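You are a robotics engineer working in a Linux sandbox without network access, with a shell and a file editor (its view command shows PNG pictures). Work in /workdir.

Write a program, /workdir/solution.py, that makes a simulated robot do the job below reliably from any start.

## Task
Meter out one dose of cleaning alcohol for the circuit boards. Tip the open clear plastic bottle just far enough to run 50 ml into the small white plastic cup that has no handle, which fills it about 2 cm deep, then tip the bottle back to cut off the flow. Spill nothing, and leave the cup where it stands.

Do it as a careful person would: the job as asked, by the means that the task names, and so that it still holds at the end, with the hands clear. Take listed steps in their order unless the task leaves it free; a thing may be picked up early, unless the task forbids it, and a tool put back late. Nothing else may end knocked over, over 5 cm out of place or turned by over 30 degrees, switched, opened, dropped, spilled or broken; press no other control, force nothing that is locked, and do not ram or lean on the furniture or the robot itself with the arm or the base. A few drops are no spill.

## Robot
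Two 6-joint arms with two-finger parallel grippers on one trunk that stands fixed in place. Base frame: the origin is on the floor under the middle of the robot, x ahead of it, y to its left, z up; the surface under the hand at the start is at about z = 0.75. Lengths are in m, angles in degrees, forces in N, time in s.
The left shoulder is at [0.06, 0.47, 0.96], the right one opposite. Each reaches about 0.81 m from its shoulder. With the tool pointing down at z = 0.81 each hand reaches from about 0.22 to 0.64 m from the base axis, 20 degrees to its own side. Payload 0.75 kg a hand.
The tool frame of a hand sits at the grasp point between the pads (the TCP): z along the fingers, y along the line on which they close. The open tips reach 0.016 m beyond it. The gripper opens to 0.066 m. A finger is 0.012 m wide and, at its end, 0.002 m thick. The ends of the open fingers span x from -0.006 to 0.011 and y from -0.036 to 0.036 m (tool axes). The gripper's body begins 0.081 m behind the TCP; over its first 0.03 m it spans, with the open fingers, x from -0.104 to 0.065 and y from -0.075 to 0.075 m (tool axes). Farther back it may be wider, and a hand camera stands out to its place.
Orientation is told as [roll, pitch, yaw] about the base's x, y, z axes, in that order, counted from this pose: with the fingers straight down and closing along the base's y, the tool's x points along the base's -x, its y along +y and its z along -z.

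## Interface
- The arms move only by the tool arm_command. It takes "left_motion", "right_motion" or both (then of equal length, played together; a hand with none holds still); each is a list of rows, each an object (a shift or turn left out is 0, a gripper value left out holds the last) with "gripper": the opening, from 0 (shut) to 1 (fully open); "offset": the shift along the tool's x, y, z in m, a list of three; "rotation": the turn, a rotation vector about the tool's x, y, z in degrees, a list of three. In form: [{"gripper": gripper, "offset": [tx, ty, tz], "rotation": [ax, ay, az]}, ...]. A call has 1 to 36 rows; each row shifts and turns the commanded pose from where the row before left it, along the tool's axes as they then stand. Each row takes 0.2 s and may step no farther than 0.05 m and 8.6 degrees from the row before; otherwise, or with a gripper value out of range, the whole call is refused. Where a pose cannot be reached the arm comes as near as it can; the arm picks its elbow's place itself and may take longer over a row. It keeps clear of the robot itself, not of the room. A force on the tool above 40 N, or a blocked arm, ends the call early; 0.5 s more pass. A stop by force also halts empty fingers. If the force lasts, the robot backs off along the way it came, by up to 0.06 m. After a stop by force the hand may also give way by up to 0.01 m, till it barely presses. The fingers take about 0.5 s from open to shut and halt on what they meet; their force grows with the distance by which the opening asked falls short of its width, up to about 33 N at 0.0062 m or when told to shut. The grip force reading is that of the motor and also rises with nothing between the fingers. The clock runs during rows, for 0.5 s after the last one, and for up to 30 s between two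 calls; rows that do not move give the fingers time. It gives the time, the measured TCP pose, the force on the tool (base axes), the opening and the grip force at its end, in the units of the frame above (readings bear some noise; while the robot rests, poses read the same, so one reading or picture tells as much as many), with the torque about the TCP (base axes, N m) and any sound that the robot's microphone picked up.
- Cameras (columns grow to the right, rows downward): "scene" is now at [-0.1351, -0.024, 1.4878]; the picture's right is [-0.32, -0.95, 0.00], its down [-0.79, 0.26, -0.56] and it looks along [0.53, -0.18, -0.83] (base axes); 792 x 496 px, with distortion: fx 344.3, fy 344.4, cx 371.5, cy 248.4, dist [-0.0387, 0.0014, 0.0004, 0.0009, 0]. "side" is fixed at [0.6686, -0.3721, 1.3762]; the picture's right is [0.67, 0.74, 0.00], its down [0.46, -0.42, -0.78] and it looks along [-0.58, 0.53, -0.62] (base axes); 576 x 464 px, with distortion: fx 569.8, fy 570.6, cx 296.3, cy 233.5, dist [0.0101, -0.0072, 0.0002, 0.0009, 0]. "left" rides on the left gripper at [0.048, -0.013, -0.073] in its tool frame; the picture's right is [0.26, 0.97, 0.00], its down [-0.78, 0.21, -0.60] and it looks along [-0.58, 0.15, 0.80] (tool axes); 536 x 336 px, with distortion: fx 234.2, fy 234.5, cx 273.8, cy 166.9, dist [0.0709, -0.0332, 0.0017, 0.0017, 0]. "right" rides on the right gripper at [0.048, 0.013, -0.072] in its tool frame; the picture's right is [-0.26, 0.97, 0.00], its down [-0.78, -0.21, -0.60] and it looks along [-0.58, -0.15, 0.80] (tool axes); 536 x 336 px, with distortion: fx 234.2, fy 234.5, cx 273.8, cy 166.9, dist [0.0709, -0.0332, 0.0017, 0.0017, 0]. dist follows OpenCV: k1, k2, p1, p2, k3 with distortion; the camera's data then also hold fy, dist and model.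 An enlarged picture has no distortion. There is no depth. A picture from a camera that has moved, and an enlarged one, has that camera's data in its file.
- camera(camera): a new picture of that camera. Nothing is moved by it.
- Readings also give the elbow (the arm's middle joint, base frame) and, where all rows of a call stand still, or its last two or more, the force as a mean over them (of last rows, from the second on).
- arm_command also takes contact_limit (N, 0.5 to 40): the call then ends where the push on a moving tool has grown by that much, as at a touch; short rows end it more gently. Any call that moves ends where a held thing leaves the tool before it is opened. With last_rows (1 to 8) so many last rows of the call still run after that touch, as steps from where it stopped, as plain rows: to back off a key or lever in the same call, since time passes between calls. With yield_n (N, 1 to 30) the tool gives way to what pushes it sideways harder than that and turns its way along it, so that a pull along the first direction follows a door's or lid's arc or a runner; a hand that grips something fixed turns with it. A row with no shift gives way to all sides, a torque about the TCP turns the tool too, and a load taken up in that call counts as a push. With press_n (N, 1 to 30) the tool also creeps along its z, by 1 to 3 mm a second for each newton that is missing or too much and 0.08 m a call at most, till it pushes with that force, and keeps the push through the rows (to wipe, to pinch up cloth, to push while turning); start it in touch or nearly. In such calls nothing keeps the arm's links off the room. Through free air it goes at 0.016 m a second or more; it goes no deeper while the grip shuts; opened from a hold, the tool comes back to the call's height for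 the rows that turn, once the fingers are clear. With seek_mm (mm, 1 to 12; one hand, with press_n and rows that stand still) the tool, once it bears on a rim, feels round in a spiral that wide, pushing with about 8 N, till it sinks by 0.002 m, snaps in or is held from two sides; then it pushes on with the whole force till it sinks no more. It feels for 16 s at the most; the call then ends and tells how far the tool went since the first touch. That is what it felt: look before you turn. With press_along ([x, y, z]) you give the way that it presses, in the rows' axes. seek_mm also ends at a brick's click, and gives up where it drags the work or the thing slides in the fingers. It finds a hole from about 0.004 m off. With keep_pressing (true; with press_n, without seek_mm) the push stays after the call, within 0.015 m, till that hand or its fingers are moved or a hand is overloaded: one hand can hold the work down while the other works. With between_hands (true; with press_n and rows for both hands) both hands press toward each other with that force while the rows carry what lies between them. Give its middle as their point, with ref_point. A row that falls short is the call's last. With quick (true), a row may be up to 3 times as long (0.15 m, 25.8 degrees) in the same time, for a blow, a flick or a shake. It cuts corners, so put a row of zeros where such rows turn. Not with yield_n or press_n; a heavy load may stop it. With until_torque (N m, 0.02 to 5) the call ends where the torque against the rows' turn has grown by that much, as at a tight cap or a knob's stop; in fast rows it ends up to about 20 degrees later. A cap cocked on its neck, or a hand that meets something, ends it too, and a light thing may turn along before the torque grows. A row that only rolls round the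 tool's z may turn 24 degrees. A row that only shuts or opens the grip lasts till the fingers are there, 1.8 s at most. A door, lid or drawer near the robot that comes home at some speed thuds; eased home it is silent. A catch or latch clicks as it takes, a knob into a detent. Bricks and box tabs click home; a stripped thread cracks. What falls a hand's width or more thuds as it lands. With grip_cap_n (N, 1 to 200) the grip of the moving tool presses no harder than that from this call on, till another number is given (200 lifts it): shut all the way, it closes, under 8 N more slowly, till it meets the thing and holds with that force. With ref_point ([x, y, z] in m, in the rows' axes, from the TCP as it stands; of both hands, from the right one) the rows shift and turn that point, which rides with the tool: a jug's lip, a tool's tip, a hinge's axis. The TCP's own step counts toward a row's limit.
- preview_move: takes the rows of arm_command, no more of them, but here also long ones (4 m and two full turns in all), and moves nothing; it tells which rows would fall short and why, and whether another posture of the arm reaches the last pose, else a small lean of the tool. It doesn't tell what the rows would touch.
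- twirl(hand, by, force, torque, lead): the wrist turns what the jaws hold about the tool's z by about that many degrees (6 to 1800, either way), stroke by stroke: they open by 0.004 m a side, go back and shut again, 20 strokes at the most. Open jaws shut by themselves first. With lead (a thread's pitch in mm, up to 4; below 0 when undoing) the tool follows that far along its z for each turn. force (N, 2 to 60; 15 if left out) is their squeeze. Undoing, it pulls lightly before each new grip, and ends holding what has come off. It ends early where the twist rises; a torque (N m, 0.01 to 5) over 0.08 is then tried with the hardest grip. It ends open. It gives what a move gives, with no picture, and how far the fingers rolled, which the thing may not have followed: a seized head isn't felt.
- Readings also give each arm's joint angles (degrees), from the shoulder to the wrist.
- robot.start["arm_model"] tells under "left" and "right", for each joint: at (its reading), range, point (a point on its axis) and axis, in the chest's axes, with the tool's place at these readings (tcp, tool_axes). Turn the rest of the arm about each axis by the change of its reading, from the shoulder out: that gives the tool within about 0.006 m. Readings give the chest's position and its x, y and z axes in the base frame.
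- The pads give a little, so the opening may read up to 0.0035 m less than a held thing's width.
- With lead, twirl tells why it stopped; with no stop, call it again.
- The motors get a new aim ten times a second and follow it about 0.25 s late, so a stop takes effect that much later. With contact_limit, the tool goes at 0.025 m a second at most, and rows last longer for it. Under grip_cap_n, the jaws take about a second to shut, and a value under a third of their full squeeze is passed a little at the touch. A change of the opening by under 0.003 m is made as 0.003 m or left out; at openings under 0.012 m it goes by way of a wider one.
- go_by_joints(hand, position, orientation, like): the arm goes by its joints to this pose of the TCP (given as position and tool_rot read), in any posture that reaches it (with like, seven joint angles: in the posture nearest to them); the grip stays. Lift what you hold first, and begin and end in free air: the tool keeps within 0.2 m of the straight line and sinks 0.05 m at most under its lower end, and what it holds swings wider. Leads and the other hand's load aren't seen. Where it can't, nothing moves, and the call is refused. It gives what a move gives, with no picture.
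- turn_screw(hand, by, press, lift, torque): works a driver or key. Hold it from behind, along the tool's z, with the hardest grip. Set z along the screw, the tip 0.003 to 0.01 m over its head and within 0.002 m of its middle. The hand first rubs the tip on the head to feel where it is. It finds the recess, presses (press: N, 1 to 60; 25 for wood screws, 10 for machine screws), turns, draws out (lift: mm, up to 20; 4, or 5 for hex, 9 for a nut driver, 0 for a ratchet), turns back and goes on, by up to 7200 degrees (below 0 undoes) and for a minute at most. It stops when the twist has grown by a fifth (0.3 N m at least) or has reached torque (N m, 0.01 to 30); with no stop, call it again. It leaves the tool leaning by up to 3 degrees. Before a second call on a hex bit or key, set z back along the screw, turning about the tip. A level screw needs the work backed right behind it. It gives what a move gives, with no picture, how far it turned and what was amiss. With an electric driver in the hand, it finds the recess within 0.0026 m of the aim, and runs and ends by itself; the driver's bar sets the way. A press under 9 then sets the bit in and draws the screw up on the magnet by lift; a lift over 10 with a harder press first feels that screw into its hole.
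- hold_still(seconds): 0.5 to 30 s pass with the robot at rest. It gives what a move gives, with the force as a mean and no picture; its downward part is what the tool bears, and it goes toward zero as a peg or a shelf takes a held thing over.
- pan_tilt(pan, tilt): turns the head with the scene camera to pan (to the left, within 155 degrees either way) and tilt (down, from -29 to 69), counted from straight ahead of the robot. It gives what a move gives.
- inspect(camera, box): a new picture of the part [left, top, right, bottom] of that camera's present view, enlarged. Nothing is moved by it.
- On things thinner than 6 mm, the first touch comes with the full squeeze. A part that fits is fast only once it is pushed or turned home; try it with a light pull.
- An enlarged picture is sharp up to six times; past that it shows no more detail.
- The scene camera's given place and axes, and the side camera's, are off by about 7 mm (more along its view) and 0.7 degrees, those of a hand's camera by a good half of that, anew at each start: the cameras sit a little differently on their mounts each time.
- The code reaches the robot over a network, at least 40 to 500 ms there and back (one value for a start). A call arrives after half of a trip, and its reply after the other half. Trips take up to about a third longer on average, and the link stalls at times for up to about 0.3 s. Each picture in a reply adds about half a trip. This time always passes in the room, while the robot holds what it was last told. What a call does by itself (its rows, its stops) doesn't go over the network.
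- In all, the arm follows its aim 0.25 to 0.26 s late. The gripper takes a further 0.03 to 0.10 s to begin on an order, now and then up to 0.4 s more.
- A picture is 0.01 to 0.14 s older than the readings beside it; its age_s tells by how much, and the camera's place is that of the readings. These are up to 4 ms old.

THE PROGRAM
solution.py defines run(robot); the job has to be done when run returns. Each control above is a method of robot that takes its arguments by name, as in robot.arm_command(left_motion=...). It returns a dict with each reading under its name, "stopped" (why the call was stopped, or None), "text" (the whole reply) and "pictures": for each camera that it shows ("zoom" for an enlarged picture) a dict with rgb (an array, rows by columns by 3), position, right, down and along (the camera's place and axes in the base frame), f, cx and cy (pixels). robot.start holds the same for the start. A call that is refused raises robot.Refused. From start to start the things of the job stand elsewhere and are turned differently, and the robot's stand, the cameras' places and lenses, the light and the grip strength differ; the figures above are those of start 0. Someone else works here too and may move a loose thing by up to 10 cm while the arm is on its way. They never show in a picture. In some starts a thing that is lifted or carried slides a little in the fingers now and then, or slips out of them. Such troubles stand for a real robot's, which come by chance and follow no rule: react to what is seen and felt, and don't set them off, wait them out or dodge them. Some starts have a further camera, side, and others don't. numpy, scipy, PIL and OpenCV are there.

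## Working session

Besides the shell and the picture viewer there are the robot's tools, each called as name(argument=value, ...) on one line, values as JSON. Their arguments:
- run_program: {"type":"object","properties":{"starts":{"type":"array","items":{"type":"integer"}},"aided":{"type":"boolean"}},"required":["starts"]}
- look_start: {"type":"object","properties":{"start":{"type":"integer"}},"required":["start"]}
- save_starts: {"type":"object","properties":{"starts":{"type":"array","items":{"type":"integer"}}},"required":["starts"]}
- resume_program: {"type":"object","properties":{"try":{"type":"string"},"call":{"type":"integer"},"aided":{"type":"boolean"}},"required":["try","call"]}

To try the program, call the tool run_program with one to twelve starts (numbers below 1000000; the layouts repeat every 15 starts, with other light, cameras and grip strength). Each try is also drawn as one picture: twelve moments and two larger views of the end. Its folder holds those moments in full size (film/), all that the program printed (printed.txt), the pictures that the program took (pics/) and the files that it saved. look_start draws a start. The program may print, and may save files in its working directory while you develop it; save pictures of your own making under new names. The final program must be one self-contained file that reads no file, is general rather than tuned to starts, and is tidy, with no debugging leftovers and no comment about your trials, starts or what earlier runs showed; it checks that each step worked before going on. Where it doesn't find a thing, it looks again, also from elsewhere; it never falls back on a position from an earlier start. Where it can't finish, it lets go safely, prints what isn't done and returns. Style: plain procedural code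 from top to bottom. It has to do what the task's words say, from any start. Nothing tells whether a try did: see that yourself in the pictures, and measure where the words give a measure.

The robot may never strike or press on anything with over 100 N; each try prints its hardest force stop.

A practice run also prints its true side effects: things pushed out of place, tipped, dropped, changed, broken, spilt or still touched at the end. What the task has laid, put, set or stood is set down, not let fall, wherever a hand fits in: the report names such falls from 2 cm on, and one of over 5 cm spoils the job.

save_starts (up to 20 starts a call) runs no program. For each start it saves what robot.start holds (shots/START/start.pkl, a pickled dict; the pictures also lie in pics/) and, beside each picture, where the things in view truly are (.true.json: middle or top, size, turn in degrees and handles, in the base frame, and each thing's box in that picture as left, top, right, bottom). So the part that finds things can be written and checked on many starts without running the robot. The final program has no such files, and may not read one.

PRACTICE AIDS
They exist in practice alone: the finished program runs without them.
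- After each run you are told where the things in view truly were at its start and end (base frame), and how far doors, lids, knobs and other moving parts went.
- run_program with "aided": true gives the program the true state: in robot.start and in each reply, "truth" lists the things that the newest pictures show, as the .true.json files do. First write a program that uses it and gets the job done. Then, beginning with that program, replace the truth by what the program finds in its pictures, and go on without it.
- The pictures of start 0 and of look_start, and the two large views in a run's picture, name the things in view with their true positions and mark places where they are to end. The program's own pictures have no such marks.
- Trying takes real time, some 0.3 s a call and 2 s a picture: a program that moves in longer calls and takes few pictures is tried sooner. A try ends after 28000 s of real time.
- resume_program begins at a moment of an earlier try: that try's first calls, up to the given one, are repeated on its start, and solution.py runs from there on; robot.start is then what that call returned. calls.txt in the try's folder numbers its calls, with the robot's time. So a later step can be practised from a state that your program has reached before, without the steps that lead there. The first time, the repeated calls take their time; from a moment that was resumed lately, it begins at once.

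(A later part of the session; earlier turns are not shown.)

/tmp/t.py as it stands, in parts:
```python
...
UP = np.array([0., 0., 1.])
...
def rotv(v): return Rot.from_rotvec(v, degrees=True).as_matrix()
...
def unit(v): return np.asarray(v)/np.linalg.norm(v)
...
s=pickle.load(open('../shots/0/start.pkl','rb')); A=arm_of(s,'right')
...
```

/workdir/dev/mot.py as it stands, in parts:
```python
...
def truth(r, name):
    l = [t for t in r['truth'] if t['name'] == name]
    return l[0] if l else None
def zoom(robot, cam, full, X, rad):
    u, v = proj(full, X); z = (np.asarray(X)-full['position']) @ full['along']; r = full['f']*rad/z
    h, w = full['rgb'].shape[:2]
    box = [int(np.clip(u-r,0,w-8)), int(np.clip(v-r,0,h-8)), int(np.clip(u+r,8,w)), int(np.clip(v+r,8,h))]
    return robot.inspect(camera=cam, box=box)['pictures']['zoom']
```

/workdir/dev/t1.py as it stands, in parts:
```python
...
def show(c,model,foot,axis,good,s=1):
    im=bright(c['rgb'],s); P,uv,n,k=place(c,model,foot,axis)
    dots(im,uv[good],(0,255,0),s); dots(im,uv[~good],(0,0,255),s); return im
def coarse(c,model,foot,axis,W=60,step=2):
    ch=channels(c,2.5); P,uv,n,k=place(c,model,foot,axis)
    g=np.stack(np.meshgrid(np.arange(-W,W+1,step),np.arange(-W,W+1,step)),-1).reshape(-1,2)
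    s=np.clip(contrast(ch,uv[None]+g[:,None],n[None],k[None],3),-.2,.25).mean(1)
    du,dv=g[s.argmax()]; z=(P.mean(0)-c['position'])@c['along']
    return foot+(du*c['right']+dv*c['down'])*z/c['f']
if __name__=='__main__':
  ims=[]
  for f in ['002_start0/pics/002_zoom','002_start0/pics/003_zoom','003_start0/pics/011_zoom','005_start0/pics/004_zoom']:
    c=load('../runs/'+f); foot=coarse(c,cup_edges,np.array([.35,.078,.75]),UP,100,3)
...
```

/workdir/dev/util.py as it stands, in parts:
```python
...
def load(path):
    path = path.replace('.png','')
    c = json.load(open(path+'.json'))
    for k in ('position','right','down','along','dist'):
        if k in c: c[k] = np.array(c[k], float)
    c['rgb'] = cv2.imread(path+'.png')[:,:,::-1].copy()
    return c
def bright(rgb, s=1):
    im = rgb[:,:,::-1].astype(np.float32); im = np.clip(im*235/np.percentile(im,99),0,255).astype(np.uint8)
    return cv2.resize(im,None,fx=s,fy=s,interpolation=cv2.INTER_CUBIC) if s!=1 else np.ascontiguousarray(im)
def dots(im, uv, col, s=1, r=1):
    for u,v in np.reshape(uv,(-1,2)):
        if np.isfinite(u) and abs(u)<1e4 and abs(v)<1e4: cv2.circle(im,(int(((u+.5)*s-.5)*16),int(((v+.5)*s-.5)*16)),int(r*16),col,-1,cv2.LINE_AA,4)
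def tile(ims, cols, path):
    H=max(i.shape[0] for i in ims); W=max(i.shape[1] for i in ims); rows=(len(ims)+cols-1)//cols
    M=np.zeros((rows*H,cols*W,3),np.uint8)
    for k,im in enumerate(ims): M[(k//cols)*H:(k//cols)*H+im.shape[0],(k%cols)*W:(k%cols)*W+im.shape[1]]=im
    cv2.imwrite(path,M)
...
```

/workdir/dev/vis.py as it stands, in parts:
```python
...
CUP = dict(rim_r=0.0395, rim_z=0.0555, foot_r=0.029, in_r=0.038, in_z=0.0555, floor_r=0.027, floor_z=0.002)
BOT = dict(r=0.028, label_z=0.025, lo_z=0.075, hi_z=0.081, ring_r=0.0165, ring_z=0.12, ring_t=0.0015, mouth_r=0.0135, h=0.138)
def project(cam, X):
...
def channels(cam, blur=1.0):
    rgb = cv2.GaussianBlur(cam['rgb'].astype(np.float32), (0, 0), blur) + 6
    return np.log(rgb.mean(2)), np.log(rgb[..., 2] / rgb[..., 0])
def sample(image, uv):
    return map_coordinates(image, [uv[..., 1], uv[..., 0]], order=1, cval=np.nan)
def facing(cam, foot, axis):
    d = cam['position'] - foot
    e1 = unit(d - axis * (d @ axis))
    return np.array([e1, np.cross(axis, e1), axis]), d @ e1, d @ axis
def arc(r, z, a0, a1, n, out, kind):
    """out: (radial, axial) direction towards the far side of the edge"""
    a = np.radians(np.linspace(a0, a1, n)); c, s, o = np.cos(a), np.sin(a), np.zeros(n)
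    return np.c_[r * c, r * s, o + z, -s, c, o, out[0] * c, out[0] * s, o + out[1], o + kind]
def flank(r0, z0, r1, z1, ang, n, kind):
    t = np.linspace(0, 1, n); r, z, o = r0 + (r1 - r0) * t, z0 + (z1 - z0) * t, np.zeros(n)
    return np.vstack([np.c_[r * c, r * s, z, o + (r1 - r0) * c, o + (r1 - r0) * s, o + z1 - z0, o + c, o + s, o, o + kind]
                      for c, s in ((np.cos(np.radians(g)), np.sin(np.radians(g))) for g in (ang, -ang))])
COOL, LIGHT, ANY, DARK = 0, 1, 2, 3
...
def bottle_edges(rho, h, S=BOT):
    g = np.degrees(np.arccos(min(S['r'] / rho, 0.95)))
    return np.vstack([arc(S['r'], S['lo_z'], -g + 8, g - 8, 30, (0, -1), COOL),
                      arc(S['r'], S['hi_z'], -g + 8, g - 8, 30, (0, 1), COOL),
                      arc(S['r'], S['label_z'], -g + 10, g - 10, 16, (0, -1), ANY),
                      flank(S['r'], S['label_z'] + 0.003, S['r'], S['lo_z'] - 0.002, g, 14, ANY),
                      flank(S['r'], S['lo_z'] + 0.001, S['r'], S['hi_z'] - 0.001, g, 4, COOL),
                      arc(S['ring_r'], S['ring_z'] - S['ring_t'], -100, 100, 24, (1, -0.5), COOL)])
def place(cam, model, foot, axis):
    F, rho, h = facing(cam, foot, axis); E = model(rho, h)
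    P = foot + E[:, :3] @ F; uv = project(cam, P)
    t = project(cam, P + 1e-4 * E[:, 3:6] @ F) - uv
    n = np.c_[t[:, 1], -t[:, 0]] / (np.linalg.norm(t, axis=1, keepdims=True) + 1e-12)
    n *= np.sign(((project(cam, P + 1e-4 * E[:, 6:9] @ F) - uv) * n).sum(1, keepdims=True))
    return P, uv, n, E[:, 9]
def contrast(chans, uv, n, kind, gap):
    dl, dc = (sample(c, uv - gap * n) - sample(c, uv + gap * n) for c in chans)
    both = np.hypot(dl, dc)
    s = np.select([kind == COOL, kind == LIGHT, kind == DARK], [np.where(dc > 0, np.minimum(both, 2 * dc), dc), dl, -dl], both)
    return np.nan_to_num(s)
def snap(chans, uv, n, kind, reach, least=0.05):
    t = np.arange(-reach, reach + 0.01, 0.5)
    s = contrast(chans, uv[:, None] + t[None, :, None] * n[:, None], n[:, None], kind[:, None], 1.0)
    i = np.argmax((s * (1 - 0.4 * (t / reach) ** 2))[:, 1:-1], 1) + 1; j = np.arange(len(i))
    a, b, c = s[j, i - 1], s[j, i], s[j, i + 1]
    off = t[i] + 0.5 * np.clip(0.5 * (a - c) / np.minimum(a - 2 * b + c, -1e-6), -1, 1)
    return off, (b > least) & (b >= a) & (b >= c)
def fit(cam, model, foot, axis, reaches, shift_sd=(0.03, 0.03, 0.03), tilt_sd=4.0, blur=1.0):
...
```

View /tmp/m.png

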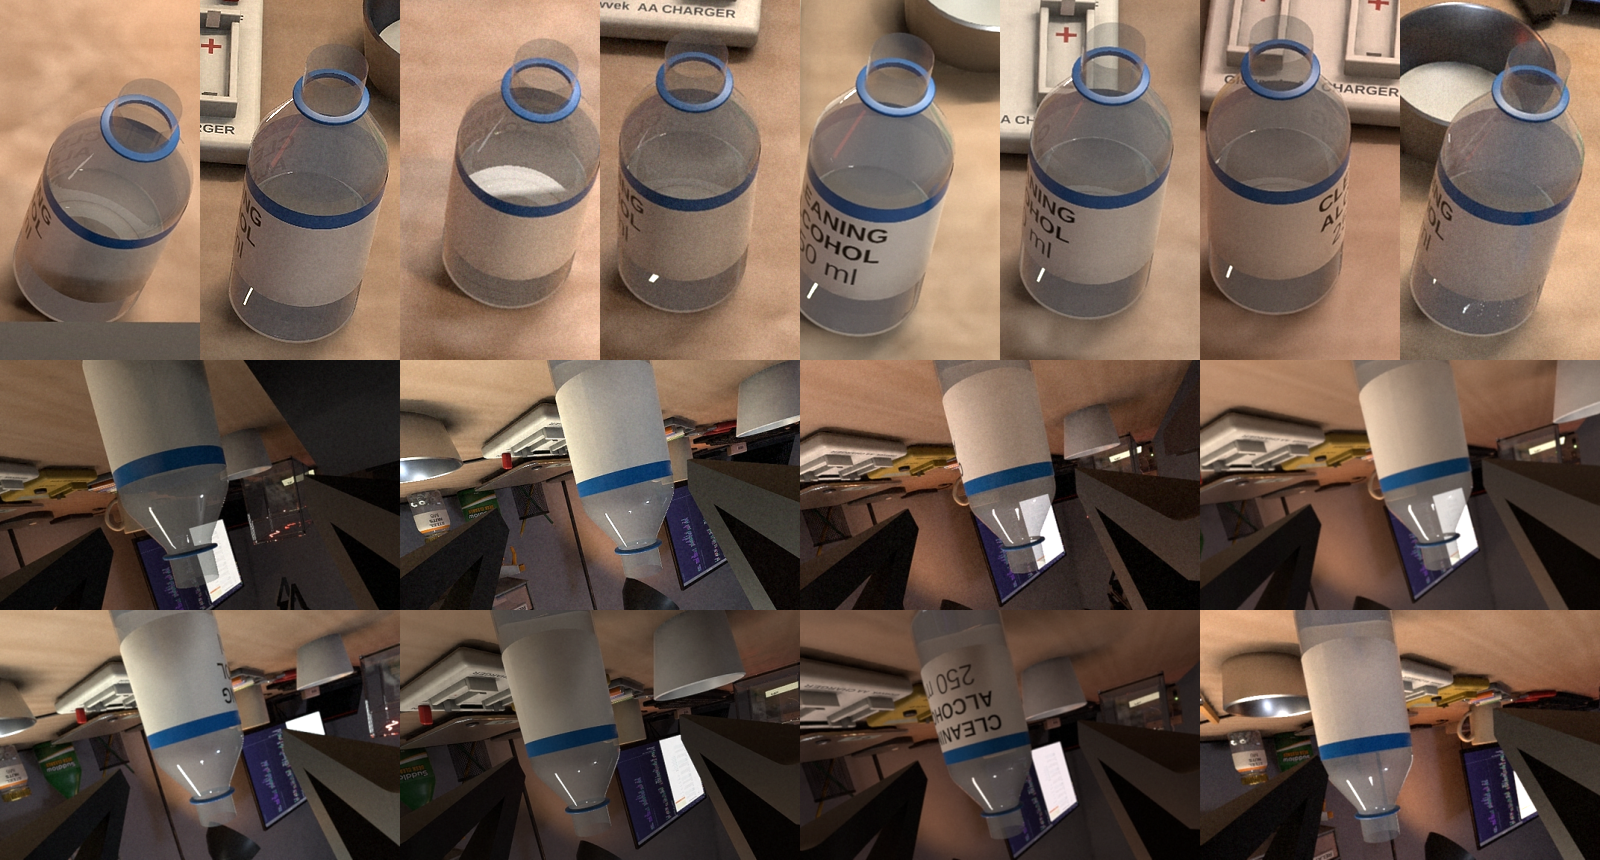

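```bash
cd /workdir/dev; cat > t2.py <<'EOF'
exec(open('t1.py').read().split("if __name__")[0])
import glob, pickle, sys
def joint(items, S, keys, mk, rounds=(8,6,4,3,2.5,2)):
    for reach in rounds:
        obs=[]
        for it in items:
            c=it['c']; P,uv,n,k=place(c,mk(S),it['foot'],it['axis'])
            off,ok=snap(it['ch'],uv,n,k,reach); obs.append((uv+off[:,None]*n,n,ok,facing(c,it['foot'],it['axis'])[0]))
        def res(x):
            S2=dict(S); 
            for i,k in enumerate(keys): S2[k]=S[k]+x[i]/1000
            out=[]
            for j,(it,(q,n,ok,F)) in enumerate(zip(items,obs)):
                y=x[len(keys)+5*j:][:5]; foot=it['foot']+y[:3]/1000; ax=rotv(y[3:]@F[:2])@it['axis']
                uv=place(it['c'],mk(S2),foot,ax)[1]; e=((uv-q)*n).sum(1)[ok]/max(.6,reach/5)
                out+=[np.sign(e)*np.sqrt(np.log1p(e*e)),(ax-UP)/np.radians(it['sd']),(foot-it['true'])/0.015]
            return np.concatenate(out)
        x=least_squares(res,np.zeros(len(keys)+5*len(items)),max_nfev=6).x
        for i,k in enumerate(keys): S[k]+=x[i]/1000
        for j,(it,o) in enumerate(zip(items,obs)):
            y=x[len(keys)+5*j:][:5]; it['foot']=it['foot']+y[:3]/1000; it['axis']=rotv(y[3:]@o[3][:2])@it['axis']
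    print({k:round(float(v),5) for k,v in S.items()})
    for it in items:
        d=it['foot']-it['true']; print(it['name'],(d*1000).round(1),'along %.1f'%(1000*d@unit(it['true']-it['c']['position'])),np.degrees(it['axis'][:2]).round(1))
def gather(idx,key,model):
    items=[]
    for d in sorted(glob.glob('../runs/006_*')):
        z=sorted(glob.glob(d+'/pics/*zoom.png')); T=pickle.load(open(d+'/truth.pkl','rb'))[key]; T=np.r_[T[:2],0.75]
        for i in idx:
            c=load(z[i]); foot=coarse(c,model,T,UP,90,3); sd=0.5 if i<2 else 4
            foot,axis,good=fit(c,model,foot,UP,(14,10,6,4),tilt_sd=sd)
            items.append(dict(c=c,ch=channels(c),foot=foot,axis=axis,true=T,sd=sd,name=d[-2:]+'_%d'%i))
    return items
if sys.argv[1]=='b':
    S=dict(BOT,label_z=0.027,lo_z=0.075,hi_z=0.0825,ring_r=0.015,ring_z=0.122)
    mk=lambda S:(lambda rho,h:bottle_edges(rho,h,S))
    items=gather((0,2),'B',mk(S)); joint(items,S,['label_z','hi_z','ring_r','ring_z'],mk)
else:
    S=dict(CUP,wall_r=0.0388)
    def ce(rho,h,S):
        k = (S['wall_r'] - S['foot_r']) / S['rim_z']
        g = np.degrees(np.arccos(np.clip((S['foot_r'] + k * h) / rho, -0.95, 0.95)))
        return np.vstack([arc(S['rim_r'], S['rim_z'], g + 5, 355 - g, 60, (1, 0), COOL),
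                      arc(S['foot_r'], 0, -g + 8, g - 8, 22, (1, 0), COOL),
                      flank(*np.array([[S['foot_r'] + k * z, z] for z in (0.005, 0.046)]).ravel(), g, 10, COOL),
                      arc(S['in_r'], S['in_z'], -45, 45, 22, (-1, 0), LIGHT)])
    mk=lambda S:(lambda rho,h:ce(rho,h,S))
    items=gather((1,3),'C',mk(S)); joint(items,S,['rim_r','foot_r','in_r','in_z','wall_r'],mk,(5,3,2.5,2))
pickle.dump(([{k:v for k,v in it.items() if k!='ch'} for it in items],S),open('/tmp/fit_%s.pkl'%sys.argv[1],'wb'))
ims=[]
for it in items[:2]+items[8:10]:
    c=it['c']; P,uv,n,k=place(c,mk(S),it['foot'],it['axis']); off,ok=snap(it['ch'],uv,n,k,3)
    im=show(c,mk(S),it['foot'],it['axis'],ok&(abs(off)<1.2),2)
    if sys.argv[1]=='b':
        F=facing(c,it['foot'],it['axis'])[0]
        for r,z in ((0.027,0.0),(0.0125,0.138),(0.028,0.095)): dots(im,project(c,it['foot']+arc(r,z,0,350,36,(1,0),0)[:,:3]@F),(0,255,255),2)
    u=int(uv[:,0].mean()*2); v=int(uv[:,1].mean()*2); ims.append(im[max(0,v-340):v+340,max(0,u-200):u+200])
tile(ims,4,'/tmp/m_%s.png'%sys.argv[1])
EOF
(python3 t2.py b > /tmp/b.txt &  python3 t2.py c > /tmp/c.txt; wait); cat /tmp/b.txt /tmp/c.txt
```

```text
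{'r': 0.028, 'label_z': 0.02748, 'lo_z': 0.075, 'hi_z': 0.08216, 'ring_r': 0.01422, 'ring_z': 0.11933, 'ring_t': 0.0015, 'mouth_r': 0.0135, 'h': 0.138}
21_0 [-5.6 -3.1 -1. ] along -0.8 [0.5 0. ]
21_2 [ 16.2 -10.9   5.9] along -6.1 [-0.7 -1.6]
22_0 [-5.3 -3.6  2.7] along -4.9 [ 0.5 -0.2]
22_2 [-12.8   1.8   2.8] along -7.7 [-0.1 -0. ]
23_0 [ 1.7 -8.8  8.7] along -5.3 [0.2 0.4]
23_2 [-0.4  4.7  1.8] along 2.7 [ 0.2 -0.3]
24_0 [ 0.5  7.1 11.3] along -9.2 [-0.2 -0.5]
24_2 [-11.6   5.5   1. ] along -0.9 [ 0.4 -0. ]
25_0 [-11.5  13.4  15.5] along -21.1 [ 0.1 -0.6]
25_2 [ -0.5 -13.8  -1.4] along -8.7 [0.  2.9]
26_0 [-2.4  2.1 14.9] along -13.4 [-0.2  0.7]
26_2 [ 11.5 -16.2   1.2] along -5.6 [ 1.2 -0.4]
27_0 [-1.  11.8 15.2] along -12.9 [ 0.1 -0.9]
27_2 [12.4 -6.6  6.7] along -2.8 [-0.5 -0.1]
28_0 [-0.9 -0.   0.5] along -0.9 [ 0.2 -0.1]
28_2 [  9.3 -15.9   4.5] along -5.1 [ 2.7 -4.3]
{'rim_r': 0.04054, 'rim_z': 0.0555, 'foot_r': 0.03068, 'in_r': 0.0372, 'in_z': 0.05541, 'floor_r': 0.027, 'floor_z': 0.002, 'wall_r': 0.0404}
21_1 [  5.5  -3.9 -19.5] along 19.0 [0.3 0.2]
21_3 [ 5.2  0.8 -2.1] along 2.9 [-0.6 -0.8]
22_1 [ 15.4  -4.1 -17.7] along 22.7 [ 0.3 -0.3]
22_3 [-0.7  1.9  0.2] along -1.1 [-1.9 -1.5]
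23_1 [12.3 -7.9 -8. ] along 11.5 [-0.4  0.6]
23_3 [ 4.  -7.9  0.1] along 4.2 [-1.2  1. ]
24_1 [13.5  8.6 -6.4] along 13.1 [-0.5 -0.6]
24_3 [ 1.8  6.3 -3.8] along 1.0 [-0.8 -1.8]
25_1 [ 5.3 14.4  1.7] along 4.8 [-0.2 -0.7]
25_3 [-4.  -2.5 -7.1] along 5.2 [ 1.5 -0.1]
26_1 [11.   0.6 -5.9] along 11.3 [-0.5  0.7]
26_3 [ 9.2  6.7 -4.1] along 3.7 [-4.5 -3.5]
27_1 [ 9.9 13.6  6.7] along 3.3 [-0.9 -0.7]
27_3 [-2.  -6.6 -2.8] along 3.7 [-0.6 -0.5]
28_1 [ 10.6  -3.4 -17.8] along 20.6 [-0.3  0.1]
28_3 [-8.8 -0.9  5. ] along -6.0 [1.6 1. ]
```

View /tmp/m_b.png

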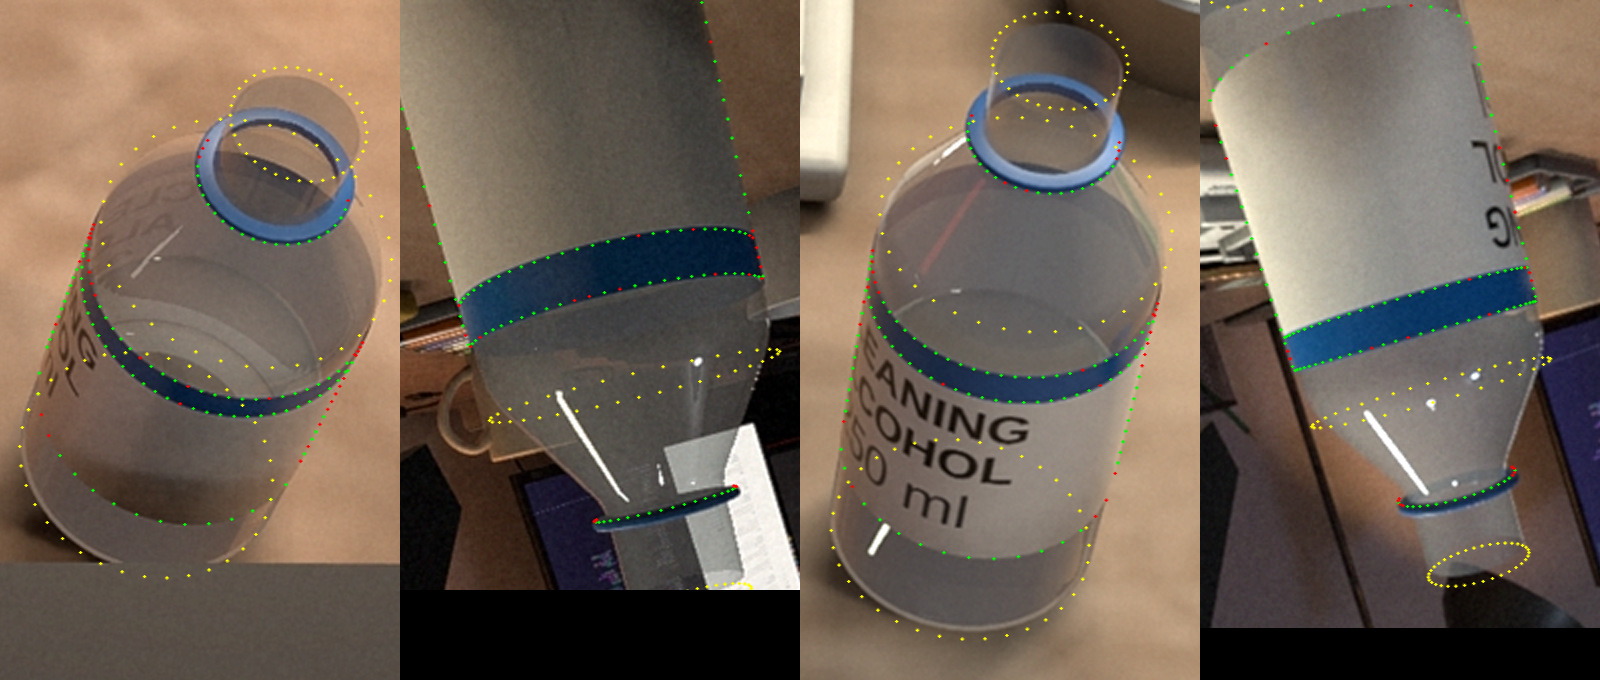

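```bash
cd /workdir/dev; python3 - <<'EOF'
s=open('vis.py').read()
import re
s=re.sub(r"CUP = dict\(.*\)","CUP = dict(rim_r=0.040, rim_z=0.0548, foot_r=0.0302, in_r=0.0367, in_z=0.0547, floor_r=0.0277, floor_z=0.003)",s)
s=re.sub(r"BOT = dict\(.*\)","BOT = dict(r=0.0283, label_z=0.0278, lo_z=0.0759, hi_z=0.0831, ring_r=0.0144, ring_z=0.1207, ring_t=0.0015, mouth_r=0.012, h=0.138)",s)
open('vis.py','w').write(s)
EOF
cat > t3.py <<'EOF'
exec(open('t1.py').read().split("if __name__")[0])
import glob, pickle, sys
def unwrap(c,foot,axis,z,ang):
    F=facing(c,foot,axis)[0]; r=CUP['floor_r']+(z-CUP['floor_z'])*(CUP['in_r']-CUP['floor_r'])/(CUP['in_z']-CUP['floor_z'])
    a=np.radians(ang); X=np.stack([r[:,None]*np.cos(a),r[:,None]*np.sin(a),z[:,None]+0*a],-1)
    uv=project(c,foot+X@F); return np.stack([sample(c['rgb'][...,k].astype(np.float32),uv) for k in range(3)],-1)
if __name__=='__main__':
  ims=[]
  fs=[('005_start0/pics/%s_zoom'%k,np.array([.35,.078,.75])) for k in ('007','066','070','075','080','081')]+[('003_start0/pics/011_zoom',np.array([.35,.078,.75]))]
  for d in sorted(glob.glob('../runs/006_*'))[:5]:
    z=sorted(glob.glob(d+'/pics/*zoom.png')); T=pickle.load(open(d+'/truth.pkl','rb'))['C']; T=np.r_[T[:2],0.75]
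    fs+=[(z[1][8:],T),(z[3][8:],T)]
  for f,T in fs[:16]:
    c=load('../runs/'+f); foot=coarse(c,cup_edges,T,UP,90,3); foot,axis,good=fit(c,cup_edges,foot,UP,(12,8,5,3,3))
    z=np.arange(0.040,-0.005,-0.0002); U=unwrap(c,foot,axis,z,np.linspace(80,280,380))
    im=bright(np.nan_to_num(U)); 
    for h in (0,0.003,0.01,0.02,0.03): y=int(round((0.040-h)/0.0002)); cv2.line(im,(0,y),(12,y),(0,255,0),1); cv2.line(im,(186,y),(194,y),(0,255,0),1)
    cv2.putText(im,f[4:]+' %.2f'%good.mean(),(15,12),0,.4,(0,255,255)); ims.append(im)
  tile(ims,4,'/tmp/m.png')
EOF
python3 t3.py
```

```text
(no output)
```

View /tmp/m.png

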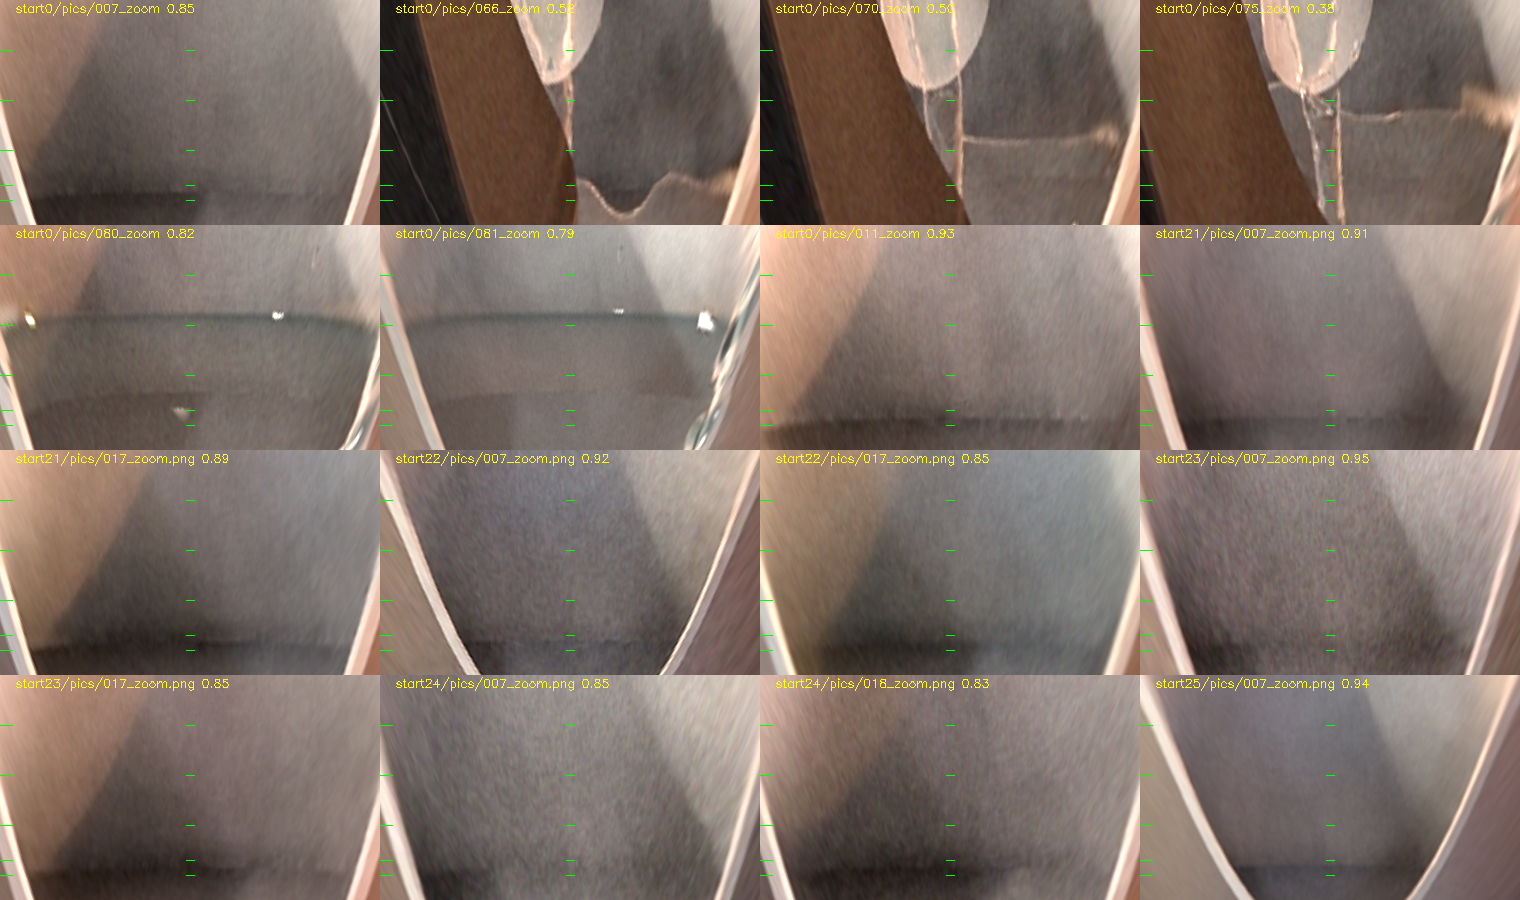

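```bash
cd /workdir/dev; cat > t4.py <<'EOF'
exec(open('t1.py').read().split("if __name__")[0])
import glob,pickle
# nominal cameras in the tool frame
def nominal(c,hand):
    g=1 if hand=='right' else -1
    al=unit([-0.5772,-0.1525*g,0.8022]); rt=unit([-0.2555*g,0.9668,0]); rt=unit(rt-al*(al@rt))
    return dict(c,position=np.array([0.0484,0.0128*g,-0.0724]),right=rt,along=al,down=np.cross(al,rt))
pics=[]
for i in range(20):
    for h in ('left','right'): pics.append((h,nominal(load(f'../shots/{i}/pics/000_{h}'),h)))
for d in sorted(glob.glob('../runs/006_*')):
    for h in ('left','right'): pics.append((h,nominal(load(d+f'/pics/000_{h}'),h)))
def back(c,u,v,y):
    xy=cv2.undistortPoints(np.array([[[u,v]]],float),np.array([[c['f'],0,c['cx']],[0,c['fy'],c['cy']],[0,0,1]]),c['dist'])[0,0]
    d=c['along']+xy[0]*c['right']+xy[1]*c['down']; return c['position']+d*(y-c['position'][1])/d[1]
c=pics[0][1]; k=536/700
for u,v,y in ((258,131,-.033),(258,162,-.033),(200,250,-.033),(150,140,-.04),(470,182,.033),(455,207,.033),(485,300,.033),(560,230,.04)): print(back(c,u*k,v*k,y))
# outline: x+ corner, x- corner, point down the x- edge, point down the x+ outer edge
W=np.array([[0.010,0.034,0.015],[-0.005,0.033,0.016],[-0.010,0.033,-0.02],[0.017,0.043,-0.015]])
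def wire(W):
    P=[];T=[];D=[]
    for g in (1,-1):
        V=W*[1,g,1]
        for a,b,n,out in ((0,1,6,[0,-g*.5,1]),(1,2,12,[-1,0,0]),(0,3,12,[1,g*.5,0])):
            t=np.linspace(.12,.88 if n==6 else 1,n)[:,None]; P.append(V[a]+(V[b]-V[a])*t); T.append(np.tile(V[b]-V[a],(n,1))); D.append(np.tile(out,(n,1)))
    return np.vstack(P),np.vstack(T),np.vstack(D)
def lay(c,W,s):
    P,T,D=wire(W); P=P+s; uv=project(c,P); t=project(c,P+1e-3*T)-uv; n=np.c_[t[:,1],-t[:,0]]/np.linalg.norm(t,axis=1,keepdims=True)
    n*=np.sign(((project(c,P+1e-4*D)-uv)*n).sum(1,keepdims=True)); return P,uv,n
ch=[channels(c,0.8) for h,c in pics]; S=np.zeros((len(pics),3))
G=np.stack(np.meshgrid(*[np.arange(-8,8.1,1)]*3),-1).reshape(-1,3)/1000
for it in range(3):
    for j,(h,c) in enumerate(pics):
        P,uv,n=lay(c,W,0); u=project(c,P[None]+G[:,None])
        S[j]=G[np.clip(contrast(ch[j],u,n[None],np.full((1,len(n)),DARK),2.0),-.3,.7).mean(1).argmax()]
    for reach in (6,3):
        obs=[]
        for j,(h,c) in enumerate(pics):
            P,uv,n=lay(c,W,S[j]); off,ok=snap(ch[j],uv,n,np.full(len(n),DARK),reach,0.15); obs.append((uv+off[:,None]*n,n,ok))
        def res(x):
            W2=W+x[:12].reshape(4,3)/1000; out=[x[:12]/20,[(W2[1,1]-0.033)*1e4,(W2[2,1]-0.033)*1e4,(W2[2,2]+0.02)*1e4,(W2[3,2]+0.015)*1e4]]; P=wire(W2)[0]
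            for j,((h,c),(q,n,ok)) in enumerate(zip(pics,obs)):
                s=S[j]+x[12+3*j:][:3]/1000; e=((project(c,P+s)-q)*n).sum(1)[ok]; out+=[np.sign(e)*np.sqrt(np.log1p(e*e)),s/0.004]
            return np.concatenate(out)
        x=least_squares(res,np.zeros(12+3*len(pics)),max_nfev=4).x; W=W+x[:12].reshape(4,3)/1000; S=S+x[12:].reshape(-1,3)/1000
    print(W.round(4).tolist(),S.mean(0),S.std(0),abs(S).max(0))
ims=[]
for j in (0,1,4,5,10,11):
    c=pics[j][1]; im=bright(c['rgb'],1); dots(im,lay(c,W,S[j])[1],(0,255,0)); ims.append(im)
tile(ims,3,'/tmp/m.png')
EOF
time python3 t4.py
```

```text
[ 0.0074 -0.033   0.0178]
[-0.0047 -0.033   0.0208]
[-0.0016 -0.033  -0.0253]
[ 0.0205 -0.04   -0.0245]
[0.0108 0.033  0.0108]
[0.0007 0.033  0.0113]
[-0.0031  0.033  -0.0233]
[ 0.0186  0.04   -0.0198]
[[0.01, 0.0329, 0.0146], [-0.0024, 0.0324, 0.0143], [-0.0106, 0.0336, -0.02], [0.0161, 0.0455, -0.015]] [ 0.0011 -0.0006 -0.0047] [0.0026 0.0025 0.0026] [0.007  0.0058 0.01  ]
[[0.0103, 0.0314, 0.0138], [-0.0003, 0.0321, 0.015], [-0.0097, 0.0338, -0.02], [0.0153, 0.0466, -0.015]] [ 0.0007 -0.0006 -0.0023] [0.0029 0.0023 0.0035] [0.0077 0.0056 0.0092]
[[0.0106, 0.0314, 0.0124], [0.0001, 0.032, 0.0137], [-0.0094, 0.0339, -0.02], [0.0152, 0.0462, -0.015]] [ 0.0005 -0.0006 -0.0011] [0.0029 0.0023 0.0037] [0.0071 0.0056 0.0094]
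real	0m22.066s
user	0m25.920s
sys	0m0.184s
```

View /tmp/m.png

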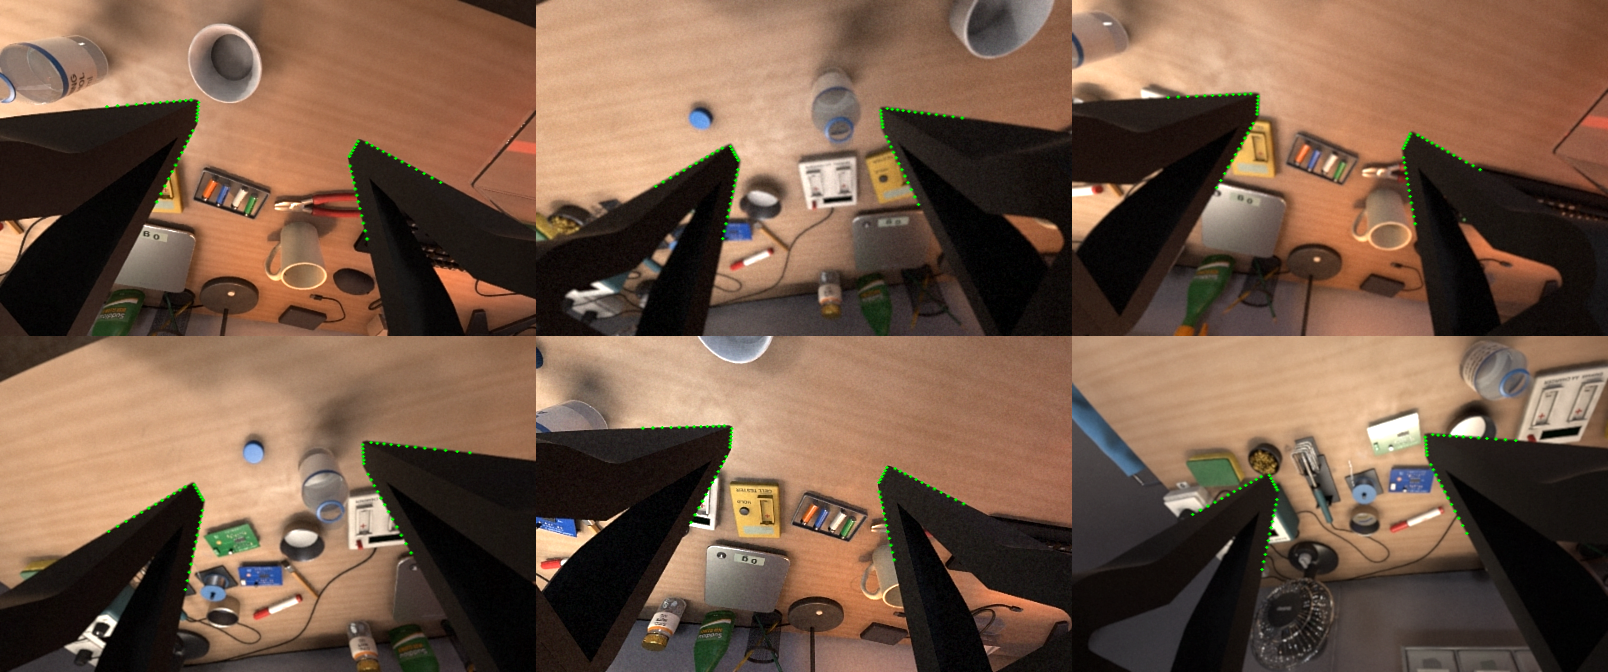

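```bash
cd /workdir; ls; ls dev; cat dev/kin.py dev/mot.py dev/pp.py
```

```text
dev
pics
runs
shots
solution.py
start0
e1.py
e2.py
e3.py
kin.py
mont.py
mot.py
pp.py
t1.py
t2.py
t3.py
t4.py
util.py
vis.py
import numpy as np, cv2
from scipy.spatial.transform import Rotation as Rot
UP = np.array([0., 0., 1.])
DOWN_POSE = np.diag([-1., 1., -1.])
LINK_TO_TOOL = np.array([[0., 0, 1], [0, 1, 0], [-1, 0, 0]])
def rx(a): a=np.radians(a); c,s=np.cos(a),np.sin(a); return np.array([[1,0,0],[0,c,-s],[0,s,c]])
def ry(a): a=np.radians(a); c,s=np.cos(a),np.sin(a); return np.array([[c,0,s],[0,1,0],[-s,0,c]])
def rz(a): a=np.radians(a); c,s=np.cos(a),np.sin(a); return np.array([[c,-s,0],[s,c,0],[0,0,1]])
def rotv(v): return Rot.from_rotvec(v, degrees=True).as_matrix()
def vecr(R): return Rot.from_matrix(R).as_rotvec(degrees=True)
def unit(v): return np.asarray(v)/np.linalg.norm(v)
def pose_of(r, hand):
    return np.array(r[hand+'_position']), Rot.from_euler('xyz', r[hand+'_tool_rot'], degrees=True).as_matrix() @ DOWN_POSE
def rpy(R): return Rot.from_matrix(R @ DOWN_POSE.T).as_euler('xyz', degrees=True).tolist()
def aim(az, pitch, roll=0): return rz(az) @ ry(pitch) @ rx(roll) @ LINK_TO_TOOL
def arm_of(start, hand):
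    m = start['arm_model'][hand]; P = np.array(m['point']); u = P[3]-P[1]
    return dict(S=P[1]+np.array(start['chest position']), L1=np.linalg.norm(u), L2=np.linalg.norm(P[5]-P[3]),
                L3=np.linalg.norm(np.array(m['tcp'])-P[5]), e0=m['at'][1]+np.degrees(np.arctan2(u[2], np.hypot(u[0],u[1]))),
                sg=1 if hand=='right' else -1, rng=np.array(m['range']))
def fk(A, q):
    B = rz(A['sg']*q[0]); E = A['S'] + B @ ry(q[1]-A['e0'])[:,0]*A['L1']
    F = B @ ry(q[1]+q[3]-90); W = E + F[:,0]*A['L2']
    R = F @ rx(A['sg']*q[4]) @ ry(q[5]) @ rx(A['sg']*q[6]) @ LINK_TO_TOOL
    return W + R[:,2]*A['L3'], R, E, W
def ik(A, p, R, flip=False):
    d = p - R[:,2]*A['L3'] - A['S']; D = np.linalg.norm(d); L1, L2 = A['L1'], A['L2']
    if D >= L1+L2 or D < 0.1: return None
    az = np.degrees(np.arctan2(d[1], d[0])); el = np.degrees(np.arcsin(d[2]/D))
    q2 = A['e0'] - el - np.degrees(np.arccos((L1*L1+D*D-L2*L2)/(2*L1*D)))
    fp = -el + np.degrees(np.arccos((L2*L2+D*D-L1*L1)/(2*L2*D)))
    M = (rz(az) @ ry(fp)).T @ R @ LINK_TO_TOOL.T
    s = -1 if flip else 1
    q6 = s*np.degrees(np.arccos(np.clip(M[0,0],-1,1)))
    q5 = np.degrees(np.arctan2(s*M[1,0], -s*M[2,0])); q7 = np.degrees(np.arctan2(s*M[0,1], s*M[0,2]))
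    g = A['sg']
    return np.array([g*az, q2, 0, fp+90-q2, g*q5, q6, g*q7])
np.set_printoptions(precision=4, suppress=True, linewidth=200)
import pickle
def proj(c, X):
    d = np.asarray(X, float) - c['position']; z = d @ c['along']
    x, y = d @ c['right']/z, d @ c['down']/z
    if 'dist' in c:
        k1,k2,p1,p2,k3 = c['dist']; r2 = x*x+y*y; k = 1+r2*(k1+r2*(k2+r2*k3))
        x, y = x*k+2*p1*x*y+p2*(r2+2*x*x), y*k+p1*(r2+2*y*y)+2*p2*x*y
    return np.stack([c['cx']+c['f']*x, c['cy']+c.get('fy',c['f'])*y], -1)
def rows_between(p0, R0, p1, R1, step=0.02, turn=5.0):
    v = vecr(R0.T @ R1); n = max(1, int(np.ceil(max(np.linalg.norm(p1-p0)/step, np.linalg.norm(v)/turn))))
    return [(p0+(p1-p0)*k/n, R0 @ rotv(v*k/n)) for k in range(1, n+1)]
CMD = {}
def play(robot, hand, poses, grip=None, **kw):
    p, R = CMD[hand]; rows = []
    for p1, R1 in poses:
        row = {'offset': (R.T @ (p1-p)).tolist(), 'rotation': vecr(R.T @ R1).tolist()}
        if grip is not None: row['gripper'] = grip
        rows.append(row); p, R = p1, R1
    for i in range(0, len(rows), 36):
        r = robot.arm_command(**{hand+'_motion': rows[i:i+36]}, **kw)
        if r['stopped']: print('STOPPED', r['stopped'])
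    CMD[hand] = (p, R)
    return r
def move(robot, hand, p, R, step=0.02, turn=5.0, **kw):
    return play(robot, hand, rows_between(*CMD[hand], np.asarray(p), R, step, turn), **kw)
def rep(tag, r, hand):
    p, R = pose_of(r, hand)
    print(tag, 't', r['time'], 'err', (p-CMD[hand][0])*1000, vecr(R @ CMD[hand][1].T).round(1), 'q', r[hand+'_joint angles'], 'F', r[hand+'_contact_force'], 'gap', r[hand+'_finger_gap'], r[hand+'_grip_force'])
def truth(r, name):
    l = [t for t in r['truth'] if t['name'] == name]
    return l[0] if l else None
def zoom(robot, cam, full, X, rad):
    u, v = proj(full, X); z = (np.asarray(X)-full['position']) @ full['along']; r = full['f']*rad/z
    h, w = full['rgb'].shape[:2]
    box = [int(np.clip(u-r,0,w-8)), int(np.clip(v-r,0,h-8)), int(np.clip(u+r,8,w)), int(np.clip(v+r,8,h))]
    return robot.inspect(camera=cam, box=box)['pictures']['zoom']
H_B, R_M, HG = 0.138, 0.0125, 0.060
def pour_pose(lip, psi, phi, theta, alpha):
    Rb = rz(psi) @ ry(theta) @ rz(-phi)
    lipb = rz(phi) @ np.array([R_M, 0, H_B])
    return lip + Rb @ (np.array([0,0,HG]) - lipb), Rb @ aim(0, alpha)
def lip_at(C, psi, theta):
    h = np.interp(theta, [0, 45, 65, 80, 95], [0.135, 0.10, 0.068, 0.052, 0.045])
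    back = np.interp(theta, [0, 45, 65], [0.09, 0.035, 0.0])
    return np.array([C[0], C[1], 0.806+h]) - rz(psi)[:,0]*back
```

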